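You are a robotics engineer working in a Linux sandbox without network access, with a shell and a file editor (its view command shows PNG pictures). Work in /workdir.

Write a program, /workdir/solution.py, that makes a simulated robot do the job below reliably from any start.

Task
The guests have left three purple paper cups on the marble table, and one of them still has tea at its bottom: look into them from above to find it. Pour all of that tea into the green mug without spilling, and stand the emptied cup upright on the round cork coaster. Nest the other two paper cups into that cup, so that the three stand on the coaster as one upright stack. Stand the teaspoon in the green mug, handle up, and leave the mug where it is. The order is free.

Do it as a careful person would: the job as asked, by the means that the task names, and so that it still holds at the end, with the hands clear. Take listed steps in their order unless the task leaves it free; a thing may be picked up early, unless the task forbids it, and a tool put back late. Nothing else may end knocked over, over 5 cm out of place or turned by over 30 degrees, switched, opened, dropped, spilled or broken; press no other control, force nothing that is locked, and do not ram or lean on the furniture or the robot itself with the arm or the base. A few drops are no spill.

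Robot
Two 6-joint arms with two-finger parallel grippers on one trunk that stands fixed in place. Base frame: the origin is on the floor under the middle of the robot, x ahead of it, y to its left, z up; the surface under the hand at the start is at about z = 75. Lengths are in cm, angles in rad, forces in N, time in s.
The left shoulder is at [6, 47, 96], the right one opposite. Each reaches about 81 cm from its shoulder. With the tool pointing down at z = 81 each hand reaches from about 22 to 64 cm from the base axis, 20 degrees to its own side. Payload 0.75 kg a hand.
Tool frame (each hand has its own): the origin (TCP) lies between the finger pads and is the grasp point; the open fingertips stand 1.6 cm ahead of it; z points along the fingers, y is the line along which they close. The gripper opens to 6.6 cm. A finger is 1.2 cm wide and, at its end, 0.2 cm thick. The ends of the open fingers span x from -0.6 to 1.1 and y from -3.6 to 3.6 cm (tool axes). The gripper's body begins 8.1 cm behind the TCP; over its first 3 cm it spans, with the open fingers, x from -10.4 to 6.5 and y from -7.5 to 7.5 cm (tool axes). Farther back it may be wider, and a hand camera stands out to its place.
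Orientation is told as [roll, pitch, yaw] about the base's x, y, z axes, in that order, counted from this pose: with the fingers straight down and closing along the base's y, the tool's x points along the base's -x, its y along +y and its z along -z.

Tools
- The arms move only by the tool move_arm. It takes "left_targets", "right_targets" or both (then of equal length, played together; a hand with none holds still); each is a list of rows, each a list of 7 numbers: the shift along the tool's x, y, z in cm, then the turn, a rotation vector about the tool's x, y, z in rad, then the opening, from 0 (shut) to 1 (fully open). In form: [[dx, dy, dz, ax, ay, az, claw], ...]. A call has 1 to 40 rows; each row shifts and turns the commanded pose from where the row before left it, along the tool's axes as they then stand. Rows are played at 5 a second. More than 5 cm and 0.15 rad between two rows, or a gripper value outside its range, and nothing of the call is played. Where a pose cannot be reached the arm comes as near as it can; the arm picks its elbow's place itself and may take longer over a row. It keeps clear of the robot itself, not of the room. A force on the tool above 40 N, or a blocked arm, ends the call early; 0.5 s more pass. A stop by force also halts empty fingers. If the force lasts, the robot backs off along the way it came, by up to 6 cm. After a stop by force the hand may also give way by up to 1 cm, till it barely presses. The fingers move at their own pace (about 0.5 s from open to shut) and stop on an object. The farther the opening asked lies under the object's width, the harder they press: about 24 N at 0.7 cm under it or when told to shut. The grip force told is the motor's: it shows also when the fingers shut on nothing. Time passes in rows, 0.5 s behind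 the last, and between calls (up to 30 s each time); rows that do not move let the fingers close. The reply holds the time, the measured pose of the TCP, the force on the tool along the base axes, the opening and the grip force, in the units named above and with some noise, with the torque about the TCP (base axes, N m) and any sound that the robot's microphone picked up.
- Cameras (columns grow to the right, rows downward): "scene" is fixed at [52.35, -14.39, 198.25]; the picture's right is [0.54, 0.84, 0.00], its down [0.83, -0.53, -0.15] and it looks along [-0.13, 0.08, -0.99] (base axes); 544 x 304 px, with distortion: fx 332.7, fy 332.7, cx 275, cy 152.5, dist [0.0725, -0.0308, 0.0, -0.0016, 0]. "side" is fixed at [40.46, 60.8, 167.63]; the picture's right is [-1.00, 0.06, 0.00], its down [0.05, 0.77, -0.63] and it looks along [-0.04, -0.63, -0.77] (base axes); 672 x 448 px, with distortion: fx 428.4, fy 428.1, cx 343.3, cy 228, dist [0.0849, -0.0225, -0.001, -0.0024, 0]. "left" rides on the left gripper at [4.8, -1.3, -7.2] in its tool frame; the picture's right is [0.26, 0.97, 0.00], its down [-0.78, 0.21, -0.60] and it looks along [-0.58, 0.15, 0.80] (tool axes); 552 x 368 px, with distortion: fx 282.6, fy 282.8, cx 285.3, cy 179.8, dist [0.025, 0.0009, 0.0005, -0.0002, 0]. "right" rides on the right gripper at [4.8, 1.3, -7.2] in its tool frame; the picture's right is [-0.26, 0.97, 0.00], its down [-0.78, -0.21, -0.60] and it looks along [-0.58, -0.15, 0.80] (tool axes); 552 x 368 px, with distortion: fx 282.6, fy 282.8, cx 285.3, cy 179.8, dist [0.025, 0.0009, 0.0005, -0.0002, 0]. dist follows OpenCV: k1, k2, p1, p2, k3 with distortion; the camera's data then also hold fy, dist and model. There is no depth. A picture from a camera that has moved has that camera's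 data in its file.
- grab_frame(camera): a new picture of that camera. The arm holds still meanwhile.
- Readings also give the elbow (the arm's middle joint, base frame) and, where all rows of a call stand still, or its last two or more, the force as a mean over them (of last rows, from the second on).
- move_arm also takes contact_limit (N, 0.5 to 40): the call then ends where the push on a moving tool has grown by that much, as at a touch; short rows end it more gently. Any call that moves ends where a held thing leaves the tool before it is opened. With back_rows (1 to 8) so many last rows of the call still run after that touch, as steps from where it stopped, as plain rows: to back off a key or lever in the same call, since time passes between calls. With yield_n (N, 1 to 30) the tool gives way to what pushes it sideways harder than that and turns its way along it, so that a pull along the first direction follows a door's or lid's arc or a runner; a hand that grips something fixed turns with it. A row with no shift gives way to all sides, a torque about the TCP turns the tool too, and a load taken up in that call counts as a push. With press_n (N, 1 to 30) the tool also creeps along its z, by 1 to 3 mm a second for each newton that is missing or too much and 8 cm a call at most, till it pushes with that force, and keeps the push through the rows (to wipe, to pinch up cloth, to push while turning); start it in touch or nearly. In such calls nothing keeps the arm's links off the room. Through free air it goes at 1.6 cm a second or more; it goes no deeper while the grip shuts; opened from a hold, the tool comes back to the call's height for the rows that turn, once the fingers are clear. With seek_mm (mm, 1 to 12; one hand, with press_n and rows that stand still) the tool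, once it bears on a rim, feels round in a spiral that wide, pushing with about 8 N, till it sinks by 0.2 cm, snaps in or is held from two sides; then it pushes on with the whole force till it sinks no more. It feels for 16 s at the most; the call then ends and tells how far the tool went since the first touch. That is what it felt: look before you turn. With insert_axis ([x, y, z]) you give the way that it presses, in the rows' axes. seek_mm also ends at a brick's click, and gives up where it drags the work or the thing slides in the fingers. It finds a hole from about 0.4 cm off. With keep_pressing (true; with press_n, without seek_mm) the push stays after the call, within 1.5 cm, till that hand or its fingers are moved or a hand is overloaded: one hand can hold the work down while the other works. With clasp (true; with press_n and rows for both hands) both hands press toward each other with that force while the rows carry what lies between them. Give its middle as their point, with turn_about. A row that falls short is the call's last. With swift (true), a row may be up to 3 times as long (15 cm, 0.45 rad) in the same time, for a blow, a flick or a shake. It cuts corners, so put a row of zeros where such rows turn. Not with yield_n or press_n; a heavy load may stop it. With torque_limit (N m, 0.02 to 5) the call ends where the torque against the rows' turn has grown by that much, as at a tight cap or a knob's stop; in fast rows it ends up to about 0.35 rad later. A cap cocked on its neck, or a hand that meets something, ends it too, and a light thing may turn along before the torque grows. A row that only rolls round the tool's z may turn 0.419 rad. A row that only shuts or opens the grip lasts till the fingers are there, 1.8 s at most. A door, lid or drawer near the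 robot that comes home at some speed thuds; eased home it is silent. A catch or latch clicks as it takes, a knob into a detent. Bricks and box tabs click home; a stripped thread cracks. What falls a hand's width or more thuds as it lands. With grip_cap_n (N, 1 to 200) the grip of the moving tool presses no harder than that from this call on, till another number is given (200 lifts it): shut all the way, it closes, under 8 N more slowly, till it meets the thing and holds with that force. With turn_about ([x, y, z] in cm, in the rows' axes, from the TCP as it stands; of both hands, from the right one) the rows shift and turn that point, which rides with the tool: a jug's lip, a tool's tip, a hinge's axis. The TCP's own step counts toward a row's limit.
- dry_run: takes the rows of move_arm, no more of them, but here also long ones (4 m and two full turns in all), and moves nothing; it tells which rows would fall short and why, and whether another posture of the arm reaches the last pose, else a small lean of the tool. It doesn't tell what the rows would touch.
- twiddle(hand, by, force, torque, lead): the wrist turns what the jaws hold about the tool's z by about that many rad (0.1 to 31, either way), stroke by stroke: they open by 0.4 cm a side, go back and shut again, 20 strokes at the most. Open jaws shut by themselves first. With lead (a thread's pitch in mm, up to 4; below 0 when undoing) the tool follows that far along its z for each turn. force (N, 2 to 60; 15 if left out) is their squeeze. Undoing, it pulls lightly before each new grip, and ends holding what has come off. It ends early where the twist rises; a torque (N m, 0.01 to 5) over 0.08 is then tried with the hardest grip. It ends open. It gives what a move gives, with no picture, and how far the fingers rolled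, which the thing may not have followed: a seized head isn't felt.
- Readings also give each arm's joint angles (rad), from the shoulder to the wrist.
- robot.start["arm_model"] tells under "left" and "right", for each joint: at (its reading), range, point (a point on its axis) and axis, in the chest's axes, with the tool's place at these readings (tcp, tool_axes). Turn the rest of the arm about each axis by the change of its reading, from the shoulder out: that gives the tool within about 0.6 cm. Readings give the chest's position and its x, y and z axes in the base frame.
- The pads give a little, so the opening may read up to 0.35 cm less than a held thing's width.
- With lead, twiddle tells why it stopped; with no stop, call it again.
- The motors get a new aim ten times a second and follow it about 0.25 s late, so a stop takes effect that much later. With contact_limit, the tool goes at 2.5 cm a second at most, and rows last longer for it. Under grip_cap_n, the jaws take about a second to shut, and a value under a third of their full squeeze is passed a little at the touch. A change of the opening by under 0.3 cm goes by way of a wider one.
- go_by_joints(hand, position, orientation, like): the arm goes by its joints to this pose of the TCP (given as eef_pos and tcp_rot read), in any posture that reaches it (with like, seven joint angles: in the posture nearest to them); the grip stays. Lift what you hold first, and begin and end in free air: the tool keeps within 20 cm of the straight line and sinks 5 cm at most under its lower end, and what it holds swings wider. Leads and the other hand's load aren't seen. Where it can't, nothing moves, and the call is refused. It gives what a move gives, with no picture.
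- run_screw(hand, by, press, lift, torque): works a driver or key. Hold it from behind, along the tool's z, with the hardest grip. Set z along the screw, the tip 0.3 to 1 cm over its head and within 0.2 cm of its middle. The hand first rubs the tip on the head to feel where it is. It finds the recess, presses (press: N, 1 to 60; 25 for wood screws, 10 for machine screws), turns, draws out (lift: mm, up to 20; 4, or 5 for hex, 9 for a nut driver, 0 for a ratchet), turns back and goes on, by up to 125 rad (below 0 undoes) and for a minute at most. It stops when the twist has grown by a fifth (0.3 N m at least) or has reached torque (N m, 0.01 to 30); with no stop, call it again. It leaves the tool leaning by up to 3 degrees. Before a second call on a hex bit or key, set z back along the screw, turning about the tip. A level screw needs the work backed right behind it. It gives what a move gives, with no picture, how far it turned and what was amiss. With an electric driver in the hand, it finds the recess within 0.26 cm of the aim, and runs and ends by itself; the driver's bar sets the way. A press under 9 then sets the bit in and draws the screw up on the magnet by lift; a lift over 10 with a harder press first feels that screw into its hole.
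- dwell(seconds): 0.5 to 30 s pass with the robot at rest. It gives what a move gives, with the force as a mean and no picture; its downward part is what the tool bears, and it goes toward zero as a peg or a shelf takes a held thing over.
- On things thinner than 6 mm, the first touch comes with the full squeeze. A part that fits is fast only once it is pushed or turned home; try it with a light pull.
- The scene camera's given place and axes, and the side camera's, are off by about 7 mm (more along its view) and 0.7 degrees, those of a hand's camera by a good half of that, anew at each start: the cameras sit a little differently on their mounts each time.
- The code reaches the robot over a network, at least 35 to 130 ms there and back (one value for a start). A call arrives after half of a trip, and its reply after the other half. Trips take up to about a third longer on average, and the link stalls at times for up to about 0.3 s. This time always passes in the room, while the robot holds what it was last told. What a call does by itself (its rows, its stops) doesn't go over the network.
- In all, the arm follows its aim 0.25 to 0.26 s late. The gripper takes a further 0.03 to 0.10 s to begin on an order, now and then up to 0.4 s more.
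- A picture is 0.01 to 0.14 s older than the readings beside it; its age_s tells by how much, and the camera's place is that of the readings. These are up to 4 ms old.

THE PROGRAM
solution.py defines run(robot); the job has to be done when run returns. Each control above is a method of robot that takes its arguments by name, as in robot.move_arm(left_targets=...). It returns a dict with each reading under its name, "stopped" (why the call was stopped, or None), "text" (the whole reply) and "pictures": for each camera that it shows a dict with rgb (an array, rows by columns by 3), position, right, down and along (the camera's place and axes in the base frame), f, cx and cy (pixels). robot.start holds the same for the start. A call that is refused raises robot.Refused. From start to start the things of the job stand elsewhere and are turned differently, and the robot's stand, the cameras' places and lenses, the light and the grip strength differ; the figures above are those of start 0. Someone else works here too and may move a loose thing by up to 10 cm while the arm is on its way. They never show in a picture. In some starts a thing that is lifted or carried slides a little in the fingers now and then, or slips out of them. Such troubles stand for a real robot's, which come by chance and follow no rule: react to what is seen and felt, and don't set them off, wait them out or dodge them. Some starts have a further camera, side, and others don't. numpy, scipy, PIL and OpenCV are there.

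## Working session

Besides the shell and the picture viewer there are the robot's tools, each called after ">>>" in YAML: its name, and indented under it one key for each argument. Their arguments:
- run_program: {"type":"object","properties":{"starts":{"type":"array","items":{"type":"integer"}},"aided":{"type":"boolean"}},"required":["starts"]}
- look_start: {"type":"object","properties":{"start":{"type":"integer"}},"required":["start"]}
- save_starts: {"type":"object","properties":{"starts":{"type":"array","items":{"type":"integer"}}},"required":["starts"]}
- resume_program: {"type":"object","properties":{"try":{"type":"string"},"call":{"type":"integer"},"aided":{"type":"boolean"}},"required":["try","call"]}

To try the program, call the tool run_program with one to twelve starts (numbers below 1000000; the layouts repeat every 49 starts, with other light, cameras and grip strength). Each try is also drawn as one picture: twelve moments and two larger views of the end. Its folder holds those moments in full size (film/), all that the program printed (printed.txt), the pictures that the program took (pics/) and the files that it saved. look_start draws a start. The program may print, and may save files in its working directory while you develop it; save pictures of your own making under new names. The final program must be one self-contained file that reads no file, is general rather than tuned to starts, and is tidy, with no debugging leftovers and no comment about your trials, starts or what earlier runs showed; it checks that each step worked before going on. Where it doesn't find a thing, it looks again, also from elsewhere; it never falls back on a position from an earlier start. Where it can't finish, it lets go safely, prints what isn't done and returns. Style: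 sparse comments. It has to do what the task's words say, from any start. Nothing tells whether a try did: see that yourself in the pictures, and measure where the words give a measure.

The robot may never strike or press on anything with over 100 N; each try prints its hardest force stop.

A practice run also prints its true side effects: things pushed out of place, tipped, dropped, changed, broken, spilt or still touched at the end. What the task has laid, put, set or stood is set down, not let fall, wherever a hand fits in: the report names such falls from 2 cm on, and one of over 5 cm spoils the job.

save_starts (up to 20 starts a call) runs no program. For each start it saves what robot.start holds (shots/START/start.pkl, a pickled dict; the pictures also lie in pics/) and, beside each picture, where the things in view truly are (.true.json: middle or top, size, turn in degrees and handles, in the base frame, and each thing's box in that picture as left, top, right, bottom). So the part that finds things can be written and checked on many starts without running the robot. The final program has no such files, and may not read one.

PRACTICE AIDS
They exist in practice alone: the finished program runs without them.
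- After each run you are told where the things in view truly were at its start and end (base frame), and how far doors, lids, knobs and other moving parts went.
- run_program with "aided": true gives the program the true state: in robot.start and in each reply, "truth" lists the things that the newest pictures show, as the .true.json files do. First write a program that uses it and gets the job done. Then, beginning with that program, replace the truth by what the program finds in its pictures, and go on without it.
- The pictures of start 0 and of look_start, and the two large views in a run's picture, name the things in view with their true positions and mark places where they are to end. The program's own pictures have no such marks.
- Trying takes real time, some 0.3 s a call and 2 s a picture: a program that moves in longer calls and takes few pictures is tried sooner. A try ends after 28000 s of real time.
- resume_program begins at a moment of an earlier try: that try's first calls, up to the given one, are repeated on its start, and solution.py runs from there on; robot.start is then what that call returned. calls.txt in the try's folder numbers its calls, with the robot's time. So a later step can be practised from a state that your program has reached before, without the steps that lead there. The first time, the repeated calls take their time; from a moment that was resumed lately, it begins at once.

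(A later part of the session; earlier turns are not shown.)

```bash
cd /workdir && ls && ls src dev && wc -l src/* dev/* && cat build.sh && cat dev/trace.py
```

```text
build.sh
dev
mont.py
old
pics
runs
shots
solution.py
src
start0
v
dev:
base0.py
cal0.pkl
cal10.pkl
cal6.pkl
calfit.py
calmodel.py
fake.py
kin0.py
mk_sp.py
rv.py
sp_views.py
sub.py
t_hand.py
t_lean.py
t_purple.py
t_scene.py
t_sp2.py
t_sp3.py
t_spoon.py
t_stack.py
t_stripe.py
t_tea.py
trace.py
vis0.py

src:
1_geometry.py
2_vision.py
3_spoon.py
4_survey.py
5_motion.py
6_scene.py
7_cups.py
8_spoon.py
9_job.py
   185 src/1_geometry.py
   260 src/2_vision.py
   108 src/3_spoon.py
   123 src/4_survey.py
   238 src/5_motion.py
   257 src/6_scene.py
   200 src/7_cups.py
   162 src/8_spoon.py
   163 src/9_job.py
    40 dev/base0.py
   617 dev/cal0.pkl
   582 dev/cal10.pkl
   625 dev/cal6.pkl
    62 dev/calfit.py
    44 dev/calmodel.py
    78 dev/fake.py
    17 dev/kin0.py
    31 dev/mk_sp.py
    34 dev/rv.py
    20 dev/sp_views.py
     5 dev/sub.py
    25 dev/t_hand.py
    19 dev/t_lean.py
    16 dev/t_purple.py
    16 dev/t_scene.py
    30 dev/t_sp2.py
    22 dev/t_sp3.py
    30 dev/t_spoon.py
    15 dev/t_stack.py
    21 dev/t_stripe.py
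    21 dev/t_tea.py
    90 dev/trace.py
    30 dev/vis0.py
  4186 total
#!/bin/bash
cd /workdir; cat src/[0-9]*.py > solution.py
[ "$1" = final ] || cat dev/trace.py >> solution.py
python3 -c "import solution" && wc -l solution.py; date


# ======================= development tracer =======================
import pickle as _pk, time as _tm, traceback as _tb, functools as _ft
_LOG=[]; _S={'truth':[], 'depth':0, 'n':0, 't':0, 'job':None, 'pic':0}
def _log(*a):
    with open('out.txt','a') as f: print('%3d %5.0f'%(_S['n'],_S['t']),' '*_S['depth'],*a,file=f)
def _f(v,n=2): return '['+' '.join('%.*f'%(n,x) for x in np.ravel(v))+']'
_KN={'used paper cup':'cup','mug':'mug','coaster':'coaster','teaspoon':'spoon'}
def _true(kind,p):
    c=[]
    for t in _S['truth']:
        if _KN.get(t['name'])==kind and 'centre' in t:
            x=np.array(t['centre'],float)
            if kind=='mug': x[:2]-=1.87*np.array([np.cos(np.radians(t['yaw'])),np.sin(np.radians(t['yaw']))])
            c.append((x,t))
    return min(c,key=lambda c:length(c[0]-p)) if c else (None,None)
def _watch():
    now=[(t['name'],np.array(t['centre']),t['tilt']) for t in _S['truth'] if 'centre' in t]; old=_S.get('old'); _S['old']=now; j=_S['job']
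    if not old or len(old)!=len(now) or not j: return
    for (n,c,t),(m,d,u) in zip(now,old):
        held=[apply(a.pose,a.load).mean(0) for a in j.scene.arms if a.load is not None]
        if n==m and length(c-d)>0.75 and not any(length(h-d)<4 for h in held): _log('** MOVED',n,d,'->',c,'tilt',t)
class _Robot:
    def __init__(s,r): s.r=r; s.start=r.start; s.Refused=r.Refused; _S['truth']=r.start.get('truth',[]); _LOG.append(('start',{},r.start))
    def __getattr__(s,name):
        def call(**kw):
            r=getattr(s.r,name)(**kw); _S['n']+=1; _S['t']=r.get('time',_S['t']); _S['truth']=r.get('truth',_S['truth'])
            _watch()
            _LOG.append((name,kw,{k:v for k,v in r.items() if k!='pictures'}))
            odd=[x for x in r['text'].split('\n') if not x.startswith(('left_','right_','time','chest','taken')) and 'allow a turn' not in x]
            if odd or r['stopped']: _log('!!',name,r['stopped'],odd)
            return r
        return call
def _wrap(cls,name,after=None,enter=False):
    f=getattr(cls,name)
    @_ft.wraps(f)
    def g(*a,**k):
        if enter: _log('>',name,*[getattr(x,'hand',getattr(x,'kind','')) for x in a[1:]]); _S['depth']+=1
        try: r=f(*a,**k)
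        except Setback as e:
            if not hasattr(e,'told'): _log('SETBACK',name,e); e.told=1
            raise
        finally:
            if enter: _S['depth']-=1
        if after: after(r,*a,**k)
        return r
    setattr(cls,name,g)
_VIEWS=[]
def _a_look(v,s,cam):
    v.n=_S['n']; d=dict(v.__dict__); d['rgb']=cv2.imencode('.png',v.rgb.astype(np.uint8))[1]; d['blocked']=cv2.imencode('.png',v.blocked)[1]; d['channels']={}
    d['truth']=_S['truth']; d['things']=[(t.kind,t.foot.copy(),t.body) for t in s.things]; d['arms']={a.hand:(a.pose,a.opening,a.load) for a in s.arms}; d['grip']=_S['job'].cups.grip
    d['why']=[x.name for x in _tb.extract_stack() if x.name not in('g','look','_a_look')][-4:]
    _VIEWS.append(d)
def _a_sight(r,s,view,thing,search=False):
    if r is None and not search: return
    x,t=_true(thing.kind,thing.foot+[0,0,7.7]); e=''
    if r and hasattr(s.survey,'last'): e='sur %.1f seen %.2f sup %.2f'%s.survey.last
    if search or not r or s.survey.last[0]>3: _log('sight',view.camera,thing.kind,r,_f(thing.foot,1),'err '+_f((thing.foot-x)[:2]) if t else '',e,(t['foot_top_z'],t['tilt']) if t and thing.kind=='cup' and t['foot_top_z'][0]!=75 else '')
def _a_sur(r,s,view,kind,fit,mark): s.last=(r,fit.seen,fit.support)
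def _a_see(r,j):
    arm,grip=j.arm,j.grip
    if r is None: _log('in hand: NONE open',arm.opening); return
    T=arm.pose@r; c=apply(T,np.array([[0,0,7.75]]))[0]; x,t=_true('cup',c); d=inverse(grip)@r
    _log('in hand: pinch',_f(origin(inverse(r))),'turned',_f(np.degrees(rotation_vector(d)),1),'tilt %.1f'%np.degrees(np.arccos(min(1,T[2,2]))),('true %d err %s'%(t['tilt'],_f(c-x)) if t else ''),'open',arm.opening,arm.readings[arm.hand+'_gripper_force'])
_st=Arm.settle
def _settle(s,goal,within=0.2,point=(0,0,0)):
    P=np.array([point],float); n=_S['n']; e0=(apply(s.pose,P)-apply(goal,P))[0]; r=_st(s,goal,within,point)
    _log('settle',s.hand,_f(e0),'->',_f((apply(s.pose,P)-apply(goal,P))[0]),_S['n']-n,'q',_f(s.joints,1),'F',_f(s.readings[s.hand+'_ft_force'],0)); return r
Arm.settle=_settle
def _a_cal(r,s,arm):
    v=s.survey; sd=np.sqrt(np.diag(v.covariance)); i=v.joint_error[arm.hand]; m=v.mount_error[arm.hand]
    _log('cal',arm.hand,_f(np.degrees(v.values[i]),1),_f(np.degrees(sd[i]),1),_f(v.values[m][:3]),_f(sd[m][:3]),len(v.sightings[arm.hand]))
def _a_sp(r,s,views,*a,**k):
    x,t=_true('spoon',np.zeros(3))
    _log('spoons',[v.camera for v in views],[(_f(origin(q.pose)[:2],1),round(float(np.degrees(np.arctan2(q.pose[1,0],q.pose[0,0])))),round(float(q.score),2)) for q in r[:3]],(x,t['yaw']) if t else '')
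_wrap(Scene,'look',_a_look); _wrap(Scene,'sight',_a_sight); _wrap(Survey,'surprise',_a_sur); _wrap(CupHandler,'see_cup',_a_see); _wrap(Scene,'calibrate',_a_cal,True); _wrap(Scene,'spoons_in',_a_sp)
_wrap(Scene,'inspect',lambda r,s,t,*a,**k:_log('tea',t.kind,t.has_tea))
_wrap(CupHandler,'plan_grasp',lambda r,j,*a:_log('plan',r and (r[0].hand,'lean %.2f'%np.arcsin(r[1][0,2]))))
for _n in [n for n,f in vars(Job).items() if callable(f) and not n.startswith('_') and not n.endswith('choices') and n not in('see_cup_in_hand','plan_grasp','choose','check_grip','place_cup')]: _wrap(Job,_n,None,True)
for _n in ('pick','bring','release','set_down','put_aside'): _wrap(CupHandler,_n,None,True)
_wrap(Job,'__init__',lambda r,j,*a:_S.update(job=j))
_run=run
def run(robot):
    t=_tm.time(); c=_tm.process_time()
    try: _run(_Robot(robot))
    except Exception: _log(_tb.format_exc()); print('CRASH',_tb.format_exc()[-300:])
    finally:
        _log('END real %.0f cpu %.0f'%(_tm.time()-t,_tm.process_time()-c),[(t['name'][-5:],t['centre'],t['tilt'],t['foot_top_z']) for t in _S['truth'] if 'centre' in t])
        _pk.dump(_LOG,open('log.pkl','wb')); _pk.dump(_VIEWS,open('views.pkl','wb'))
```

```bash
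cd /workdir && cat src/1_geometry.py src/2_vision.py
```

```text
"""Pour the tea into the mug, nest the paper cups on the coaster, stand the spoon in the mug.

Lengths are in cm, angles in rad and poses are 4x4 matrices. The arms and the cameras are
calibrated against each other on the round edges of the cups, the mug and the coaster.
"""
from collections import namedtuple
from contextlib import suppress
from copy import copy
from itertools import product

import cv2
import numpy as np
from scipy.ndimage import map_coordinates, maximum_filter1d
from scipy.spatial import Delaunay
from scipy.spatial.transform import Rotation

X, Y, Z = 0, 1, 2
UP = np.array([0.0, 0.0, 1.0])
TABLE = 75.0
WORK_AREA = np.array([[20.0, -68.0], [80.0, 72.0]])
PLATFORM_FRONT, PLATFORM_TOP = 19.7, 83.5

Ring = namedtuple("Ring", "radius bead height")
RINGS = {"cup": Ring(4.46, 0.19, 15.31), "mug": Ring(3.74, 0.1, 9.4), "coaster": Ring(4.8, 0.27, 0.33)}
CUP_HEIGHT, CUP_FOOT, CUP_TAPER, BAND_HEIGHT = 15.5, 2.88, 0.1, 13.04
MUG_HEIGHT, MUG_RADIUS, MUG_HANDLE_REACH = 9.5, 3.9, 7.7
COASTER_HEIGHT = 0.6

SIDE = {"left": -1, "right": 1}
UPPER_ARM, ELBOW_OFFSET, FOREARM, WRIST_TO_TCP = 30.0, 6.0, 30.0, 19.97
JOINT_MIN = np.array([-1.9, -1.3, 0.45, -2.9, 0.25, -2.93])
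JOINT_MAX = np.array([1.9, 1.15, 2.7, 2.9, 2.08, 2.93])
FULL_OPENING, FINGERTIP, PAD_MIDDLE = 6.6, 1.6, 0.25


class Setback(Exception):
    """A step did not work out; it may be tried again after a fresh look."""


# ---------------------------------------------------------------- geometry

def turn(axis, angle):
    angle = np.asarray(angle, float)
    i, j = (axis + 1) % 3, (axis + 2) % 3
    pose = np.zeros(angle.shape + (4, 4)) + np.eye(4)
    pose[..., i, i] = pose[..., j, j] = np.cos(angle)
    pose[..., j, i] = np.sin(angle)
    pose[..., i, j] = -pose[..., j, i]
    return pose


def vector(*parts):
    return np.stack(np.broadcast_arrays(*parts), -1).astype(float)


def at(point):
    pose = np.zeros(np.shape(point)[:-1] + (4, 4)) + np.eye(4)
    pose[..., :3, 3] = point
    return pose


def shift(x, y, z):
    return at(vector(x, y, z))


def nudge(step):
    """Poses from shifts and rotation vectors."""
    pose = at(step[..., :3])
    turns = Rotation.from_rotvec(np.array(step[..., 3:]).reshape(-1, 3))
    pose[..., :3, :3] = turns.as_matrix().reshape(step.shape[:-1] + (3, 3))
    return pose


def rotation_vector(pose):
    turns = Rotation.from_matrix(np.array(pose[..., :3, :3]).reshape(-1, 3, 3))
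    return turns.as_rotvec().reshape(pose.shape[:-2] + (3,))


def heading_of(pose):
    """The part of a pose's turn that is about the upright."""
    return np.arctan2(pose[Y, X] - pose[X, Y], pose[X, X] + pose[Y, Y])


def raised(pose, height):
    return shift(0, 0, height) @ pose


def origin(pose):
    return pose[..., :3, 3]


def apply(pose, points):
    return points @ np.swapaxes(pose[..., :3, :3], -1, -2) + pose[..., None, :3, 3]


def inverse(pose):
    return np.linalg.inv(pose)


def length(v):
    return np.linalg.norm(v, axis=-1)


def unit(v):
    return v / (length(v)[..., None] + 1e-9)


def around(count):
    return np.arange(count) * 2 * np.pi / count


def circle(radius, z, count=16):
    return vector(radius * np.cos(around(count)), radius * np.sin(around(count)), z)


def grid(*axes):
    return np.stack(np.meshgrid(*axes, indexing="ij"), -1).reshape(-1, len(axes)).astype(float)


def span(reach, step):
    count = int(reach / step)
    return np.arange(-count, count + 1) * step


def apart(pose, other, points):
    """How far a thing's points lie apart, at most, in two poses."""
    return length(apply(pose, points) - apply(other, points)).max()


def glide(start, goal, steps=12):
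    share = np.linspace(0, 1, steps + 1)[:, None]
    poses = start @ nudge(share * np.r_[0, 0, 0, rotation_vector(inverse(start) @ goal)])
    poses[:, :3, 3] = origin(start) + share * (origin(goal) - origin(start))
    return poses


def midway(pose, other):
    return glide(pose, other, 2)[1]


def cheapest(costs, most=None):
    """Indices of the finite costs, lowest first."""
    return np.argsort(costs)[:np.isfinite(costs).sum()][:most]


def cup_radius(z):
    return CUP_FOOT + CUP_TAPER * z


def cup_grip(hand, lean, depth):
    """The cup's pose in the tool's axes when its wall is pinched; it hangs where the hand's camera sees it."""
    wall = shift(0.1 - cup_radius(CUP_HEIGHT), 0, CUP_HEIGHT) @ turn(Y, -CUP_TAPER) @ shift(0, 0, -depth)
    return inverse(wall @ turn(Z, SIDE[hand] * np.pi / 2) @ turn(Y, np.pi - lean) @ shift(-PAD_MIDDLE, 0, 0))


def shoulder(hand):
    return np.array([6.0, -47.0 * SIDE[hand], 96.0])


def links(hand, q):
    """Poses of the upper arm, the forearm and the tool."""
    s = SIDE[hand]
    upper = at(shoulder(hand)) @ turn(Z, s * q[..., 0]) @ turn(Y, q[..., 1])
    fore = upper @ shift(ELBOW_OFFSET, 0, UPPER_ARM) @ turn(Y, q[..., 2])
    wrist = turn(Z, s * q[..., 3]) @ turn(Y, q[..., 4]) @ turn(Z, s * q[..., 5])
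    return upper, fore, fore @ shift(0, 0, FOREARM) @ wrist @ shift(0, 0, WRIST_TO_TCP)


def tool_pose(hand, q):
    return links(hand, q)[2]


def joints_for(hand, pose):
    """Joint angles for tool poses; beyond reach the elbow comes out under its limit."""
    s = SIDE[hand]
    wrist = origin(pose) - WRIST_TO_TCP * pose[..., :3, Z] - shoulder(hand)
    upper, skew = np.hypot(ELBOW_OFFSET, UPPER_ARM), np.arctan2(ELBOW_OFFSET, UPPER_ARM)
    heading = np.arctan2(wrist[..., Y], wrist[..., X])
    bend = np.arccos(np.clip((length(wrist) ** 2 - upper ** 2 - FOREARM ** 2) / (2 * upper * FOREARM), -1, 1))
    pitch = (np.arctan2(length(wrist[..., :2]), wrist[..., Z])
             - np.arctan2(FOREARM * np.sin(bend), upper + FOREARM * np.cos(bend)))
    rest = turn(Y, -pitch - bend) @ turn(Z, -heading) @ pose
    return vector(s * heading, pitch - skew, bend + skew, s * np.arctan2(rest[..., 1, 2], rest[..., 0, 2]),
                  np.arccos(np.clip(rest[..., 2, 2], -1, 1)), s * np.arctan2(rest[..., 2, 1], -rest[..., 2, 0]))


# ---------------------------------------------------------------- vision

Fit = namedtuple("Fit", "pose covariance seen support")
Line = namedtuple("Line", "points normals channel taps weights bloom")
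EDGE_BLOOM = 0.22
CHANNELS = {
    "light": lambda r, g, b: (r + g) / 2,
    "warm": lambda r, g, b: 200 * (r - b) / (r + b + 30),
    "green": lambda r, g, b: 200 * (g - np.maximum(r, b)) / (g + 30),
    "tea": lambda r, g, b: (r + 1) * (b + 1) / (g + 1) ** 2,
    "red": lambda r, g, b: (r + 1) / (g + 1),
    "glare": lambda r, g, b: cv2.dilate(g, np.ones((9, 9), np.uint8)),
}


def camera_pose(picture):
    u, _, vt = np.linalg.svd(np.array([picture["right"], picture["down"], picture["along"]], float).T)
    pose = at(np.asarray(picture["position"], float))
    pose[:3, :3] = u @ vt
    return pose


def sample(image, pixels):
    return map_coordinates(image, [pixels[..., 1], pixels[..., 0]], order=1, mode="nearest")


class View:
    """A picture, where it was taken from, and which parts of it are known to be blocked."""

    def __init__(self, camera, picture):
        self.camera = camera
        self.rgb = np.asarray(picture["rgb"], np.float32)
        self.told_pose = self.pose = camera_pose(picture)
        self.focal = np.array([picture["f"], picture.get("fy", picture["f"])], float)
        self.centre = np.array([picture["cx"], picture["cy"]], float)
        self.distortion = picture.get("dist", np.zeros(5))
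        self.blocked = np.zeros(self.rgb.shape[:2], np.uint8)
        self.channels = {}

    @property
    def eye(self):
        return origin(self.pose)

    def channel(self, name, blur=0.7):
        key = name, round(blur, 1)
        if key not in self.channels:
            self.channels[key] = CHANNELS[name](*cv2.split(cv2.GaussianBlur(self.rgb, (0, 0), key[1])))
        return self.channels[key]

    def depth(self, points):
        return (points - self.eye) @ self.pose[:3, Z]

    def pixels_per_cm(self, points):
        return self.focal[0] / np.maximum(self.depth(points), 5.0)

    def project(self, points):
        local = (points - self.eye) @ self.pose[:3, :3]
        x, y = (local[..., i] / np.maximum(local[..., Z], 0.3) for i in (X, Y))
        k1, k2, p1, p2, k3 = self.distortion
        r2 = np.minimum(x * x + y * y, 2.0)
        gain = 1 + r2 * (k1 + r2 * (k2 + r2 * k3)) + 2 * (p1 * y + p2 * x) * (r2 < 2)
        return vector(x * gain + p2 * r2, y * gain + p1 * r2) * self.focal + self.centre

    def shows(self, points):
        u, v = np.moveaxis(np.rint(self.project(points)).astype(int), -1, 0)
        rows, columns = self.blocked.shape
        inside = (u > 2) & (u < columns - 3) & (v > 2) & (v < rows - 3) & (self.depth(points) > 1)
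        return inside & (self.blocked[v * inside, u * inside] == 0)

    def block(self, corners):
        corners = corners[self.depth(corners) > 0.3]
        if len(corners) > 2:
            cv2.fillConvexPoly(self.blocked, cv2.convexHull(np.rint(self.project(corners)).astype(np.int32)), 1)

    def block_balls(self, centres, radii):
        for centre, radius in zip(centres, radii):
            self.block(centre + circle(radius, 0, 8) @ self.pose[:3, :3].T)

    def without(self, bodies):
        """The same view with these bodies blocked too."""
        view = copy(self)
        view.blocked = self.blocked.copy()
        for corners in bodies:
            view.block(corners)
        return view

    def values(self, name, points, blur=0.7):
        return sample(self.channel(name, blur), self.project(points[self.shows(points)]))


def ring_edge(view, kind, poses, count):
    """The outer edge of a round thing's ring, at poses of its foot."""
    ring = RINGS[kind]
    eye = apply(inverse(poses), view.eye[None])
    points = circle(ring.radius, ring.height, count)
    out = unit(np.cross(points - eye, np.cross(UP, circle(1, 0, count)))) * np.sign(eye[..., 2:] - ring.height)
    normals = unit((out @ np.swapaxes(poses[..., :3, :3], -1, -2) @ view.pose[:3, :3])[..., :2])
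    return Line(apply(poses, points + ring.bead * out), normals, "warm" if kind == "coaster" else "light",
                np.ones(normals.shape) * [-1, 1], np.array([1, -1]), EDGE_BLOOM)


def gold_band(view, poses, count):
    """The middle of the double stripe round a cup, where it faces the camera."""
    eye = apply(inverse(poses), view.eye[None])
    under_rim = cup_radius(BAND_HEIGHT) + 0.25 * np.maximum(eye[..., Z] - BAND_HEIGHT, 0)
    half = np.arccos(np.minimum(under_rim / length(eye[..., :2]), 0.99))
    angle = np.arctan2(eye[..., Y], eye[..., X]) + half * np.linspace(-0.75, 0.75, count)
    points, above, beside = (apply(poses, vector(cup_radius(z) * np.cos(a), cup_radius(z) * np.sin(a), z))
                             for a, z in ((angle, BAND_HEIGHT), (angle, BAND_HEIGHT + 0.19), (angle + 0.01, BAND_HEIGHT)))
    normals = unit(view.project(beside) - view.project(points))[..., ::-1] * [1, -1]
    stripe = ((view.project(above) - view.project(points)) * normals).sum(-1, keepdims=True)
    return Line(points, normals, "warm", stripe * [-3, -1, 1, 3], np.array([-0.5, 0.5, 0.5, -0.5]), 0.0)


def line_levels(view, line, width, blur):
    pixels = view.project(line.points)[..., None, :] + line.normals[..., None, :] * line.taps[..., None] * width
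    return sample(view.channel(line.channel, blur), pixels)


def score_poses(view, kind, poses):
    count = 24
    edge = ring_edge(view, kind, poses, count)
    blur = float(np.clip(np.round(0.25 * np.median(view.pixels_per_cm(edge.points))), 0.8, 6))
    shown = view.shows(edge.points)
    contrast = np.clip(line_levels(view, edge, 1.3 * blur, blur) @ edge.weights, -25, 25) * shown
    return contrast.sum(-1) / np.sqrt(count * np.maximum(shown.sum(-1), count / 3))


def trace_line(view, line, reach):
    """How far each point misses the picture's line, how it moves with the probes, and how plain the line is."""
    pixels, normal, scale = view.project(line.points), line.normals[0], view.pixels_per_cm(line.points[0])
    offsets = np.maximum(reach * scale, 2.0)[:, None] * np.linspace(-1, 1, 33)
    across = offsets[:, :, None, None] + line.taps[0][:, None, :, None]
    image = view.channel(line.channel, 0.7 if scale.mean() < 12 else 1.2)
    levels = sample(image, pixels[0][:, None, None] + normal[:, None, None] * across)
    response = levels @ line.weights
    peaks = np.where(response == maximum_filter1d(response, 5), response, 0)
    best = np.argmax(peaks / (np.abs(levels[..., -1]) + 30) * (1 - 0.3 * np.linspace(-1, 1, 33) ** 2), 1)[:, None]
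    miss, strength = (np.take_along_axis(a, best, 1)[:, 0] for a in (offsets - line.bloom, response))
    return miss, ((pixels[1:] - pixels[0]) * normal).sum(-1).T, strength, scale, view.shows(line.points[0])


def refine(view, kind, pose, slack, pinch=None):
    """Pull an outline onto the picture. The slack is about its ring's centre, or about a held cup's pinch."""
    pivot = shift(0, 0, RINGS[kind].height) if pinch is None else at(pinch)
    probes = np.vstack([np.zeros(6), np.diag([0.01] * 3 + [0.001] * 3)])
    prior = np.diag(1 / np.square(slack))
    step = np.zeros(6)
    for reach in (0.8, 0.6, 0.4, 0.3, 0.2, 0.2) if pinch is None else (0.4, 0.3, 0.2, 0.2, 0.15):
        poses = pose @ pivot @ nudge(step + probes) @ inverse(pivot)
        lines = [ring_edge(view, kind, poses, 96)] + ([] if pinch is None else [gold_band(view, poses, 16)])
        miss, motion, strength, scale, shown = map(np.concatenate, zip(*(trace_line(view, line, reach) for line in lines)))
        jacobian, usable, tolerance = motion / probes.sum(0), shown & (strength > 6), np.maximum(0.8, 0.08 * scale)
        change = np.zeros(6)
        for _ in range(5):
            weight = usable / (1 + ((miss - jacobian @ change) / (3 * reach * tolerance)) ** 2)
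            information = jacobian.T * weight @ jacobian + prior
            change = np.linalg.solve(information, jacobian.T @ (weight * miss) - prior @ step)
        step = step + change
    agreeing = usable & (np.abs(miss - jacobian @ change) < tolerance)
    parts = [np.s_[:96], np.s_[96:]][:len(lines)]
    return Fit(pose @ pivot @ nudge(step) @ inverse(pivot), np.linalg.inv(information), shown[:96].mean(),
               np.mean([agreeing[part].sum() / max(shown[part].sum(), 6) for part in parts]))


def looks_like(view, kind, pose):
    ring = RINGS[kind]

    def level(name, points, share=50):
        values = view.values(name, apply(pose, points))
        return np.percentile(values, share) if len(values) > 5 else np.nan

    inside = np.vstack([circle(f * ring.radius, ring.height, 32) for f in (0.6, 0.75, 0.9)])
    if kind == "coaster":
        return level("warm", inside, 25) > 40 and level("light", inside, 15) > 45
    rim = circle(ring.radius - 0.1, ring.height, 48)
    if not (level("warm", rim) < 35 and level("light", rim, 70) > 65 and level("light", inside, 25) < 225):
        return False
    if kind == "mug":
        body = np.vstack([circle(r, z, 96) for r, z in ((4, 2), (4, 5), (5, 8), (6, 8))])
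        return level("green", body, 98.5) > 25
    return True


def find_ring(view, kind, foot, reach, rise=0.0, avoid=(), most=1):
    """Fits of upright things with their foot within `reach` sideways and `rise` in height of a point."""
    across = span(reach, 0.45 if reach < 20 else 0.7)
    feet = foot + grid(across, across, span(rise, 1.2))
    feet = feet[length(feet[:, :2] - foot[:2]) <= reach]
    feet = feet[((feet[:, :2] > WORK_AREA[0] - rise) & (feet[:, :2] < WORK_AREA[1] + rise)).all(1)]
    for other in avoid:
        feet = feet[length(feet[:, :2] - other[:2]) > 6]
    feet = feet[view.shows(feet[:, None] + circle(RINGS[kind].radius, RINGS[kind].height, 12)).mean(1) > 0.25]
    if not len(feet):
        return []
    scores = score_poses(view, kind, at(feet))
    slack = (3, 3, 3, 0.15, 0.15, 1e-3) if view.camera in SIDE else (3, 3, 3, 0.03, 0.03, 1e-3)
    fits = []
    for _ in range(2 * most + (2 if reach < 20 else 8)):
        best = np.argmax(scores)
        if scores[best] < 6 or len(fits) == most:
            break
        fit = refine(view, kind, at(feet[best]), slack)
        found = origin(fit.pose)
        height_doubt = rise + 0.8 + 4e-4 * length(found - view.eye) * abs(view.eye[Z] - found[Z])
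        good = (fit.seen > 0.3 and fit.support > 0.85 - 0.2 * fit.seen and abs(found[Z] - foot[Z]) < height_doubt
                and fit.pose[Z, Z] > 0.97 and looks_like(view, kind, fit.pose))
        if good:
            fits.append(fit)
        scores[length(feet[:, :2] - feet[best, :2]) < (7 if good else 1.5)] = 0
    return fits


def held_cup_scores(view, poses, blur):
    """How plainly the rim and the band both show, at each pose."""
    score = 1.0
    for line, width in ((ring_edge(view, "cup", poses, 48), 1.3 * blur), (gold_band(view, poses, 12), 1.0)):
        levels = line_levels(view, line, width, blur)
        contrast = np.clip(levels @ line.weights / (np.abs(levels[..., -1]) + 30), 0, 3)
        shown = view.shows(line.points)
        score = score * (np.sqrt(contrast) * shown).sum(-1) / np.maximum(shown.sum(-1), 7)
    return score


def find_held_cup(view, tool):
    """The pose in the tool's axes of the cup between the fingers, or None if there is none."""
    lean, depth, sideways = grid(np.arange(-0.3, 0.95, 0.04), np.arange(-1.0, 2.6, 0.12), [-0.2, 0, 0.2]).T
    grips = cup_grip(view.camera, lean, depth) @ shift(0, sideways, 0)
    fits = [refine(view, "cup", tool @ grip, (0.08, 0.15, 0.4, 0.06, 0.012, 1e-3), origin(inverse(grip)))
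            for grip in grips[np.argsort(-held_cup_scores(view, tool @ grips, 2.0))[:4]]]
    fit = fits[np.argmax(held_cup_scores(view, np.array([fit.pose for fit in fits]), 1.2))]
    pinch = origin(inverse(fit.pose) @ tool @ shift(PAD_MIDDLE, 0, 0))
    if fit.seen < 0.1 or fit.support < 0.7 or pinch[Z] > CUP_HEIGHT + FINGERTIP:
        return None
    return inverse(tool) @ fit.pose @ turn(Z, np.arctan2(-pinch[Y], -pinch[X]))


def seen_through_mouth(view, kind, foot, radius, height):
    """Points of a level disc in a vessel, as far as the wall does not hide them."""
    mouth = RINGS[kind]
    points = foot + grid(span(radius, 0.15), span(radius, 0.15), [height])
    through = points + (view.eye - points) * ((mouth.height - height) / (view.eye[Z] - points[:, 2:]))
    return points[(length((points - foot)[:, :2]) < radius) & (length((through - foot)[:, :2]) < mouth.radius - 0.7)]


def shows_tea(view, kind, foot):
    """Whether a vessel's floor has the tint of tea against its wall; None if too little of it is seen."""
    floor = view.values("tea", seen_through_mouth(view, kind, foot, 2.1, 1.5), 2.0)
    wall = view.values("tea", foot + circle(RINGS[kind].radius - 0.5, RINGS[kind].height), 2.0)
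    return bool(np.median(floor) > 1.25 * np.median(wall)) if len(floor) > 200 and len(wall) else None


def shows_handle_in_tea(view, mug_foot):
    """Whether something grey, other than a lamp's reflection, cuts into the tea in the mug."""
    tea = seen_through_mouth(view, "mug", mug_foot, 2.7, 3.5)
    grey = (view.values("red", tea) < 1.3) & (view.values("light", tea) > 25) & (view.values("glare", tea) < 170)
    return bool(grey.sum() > 12)
```

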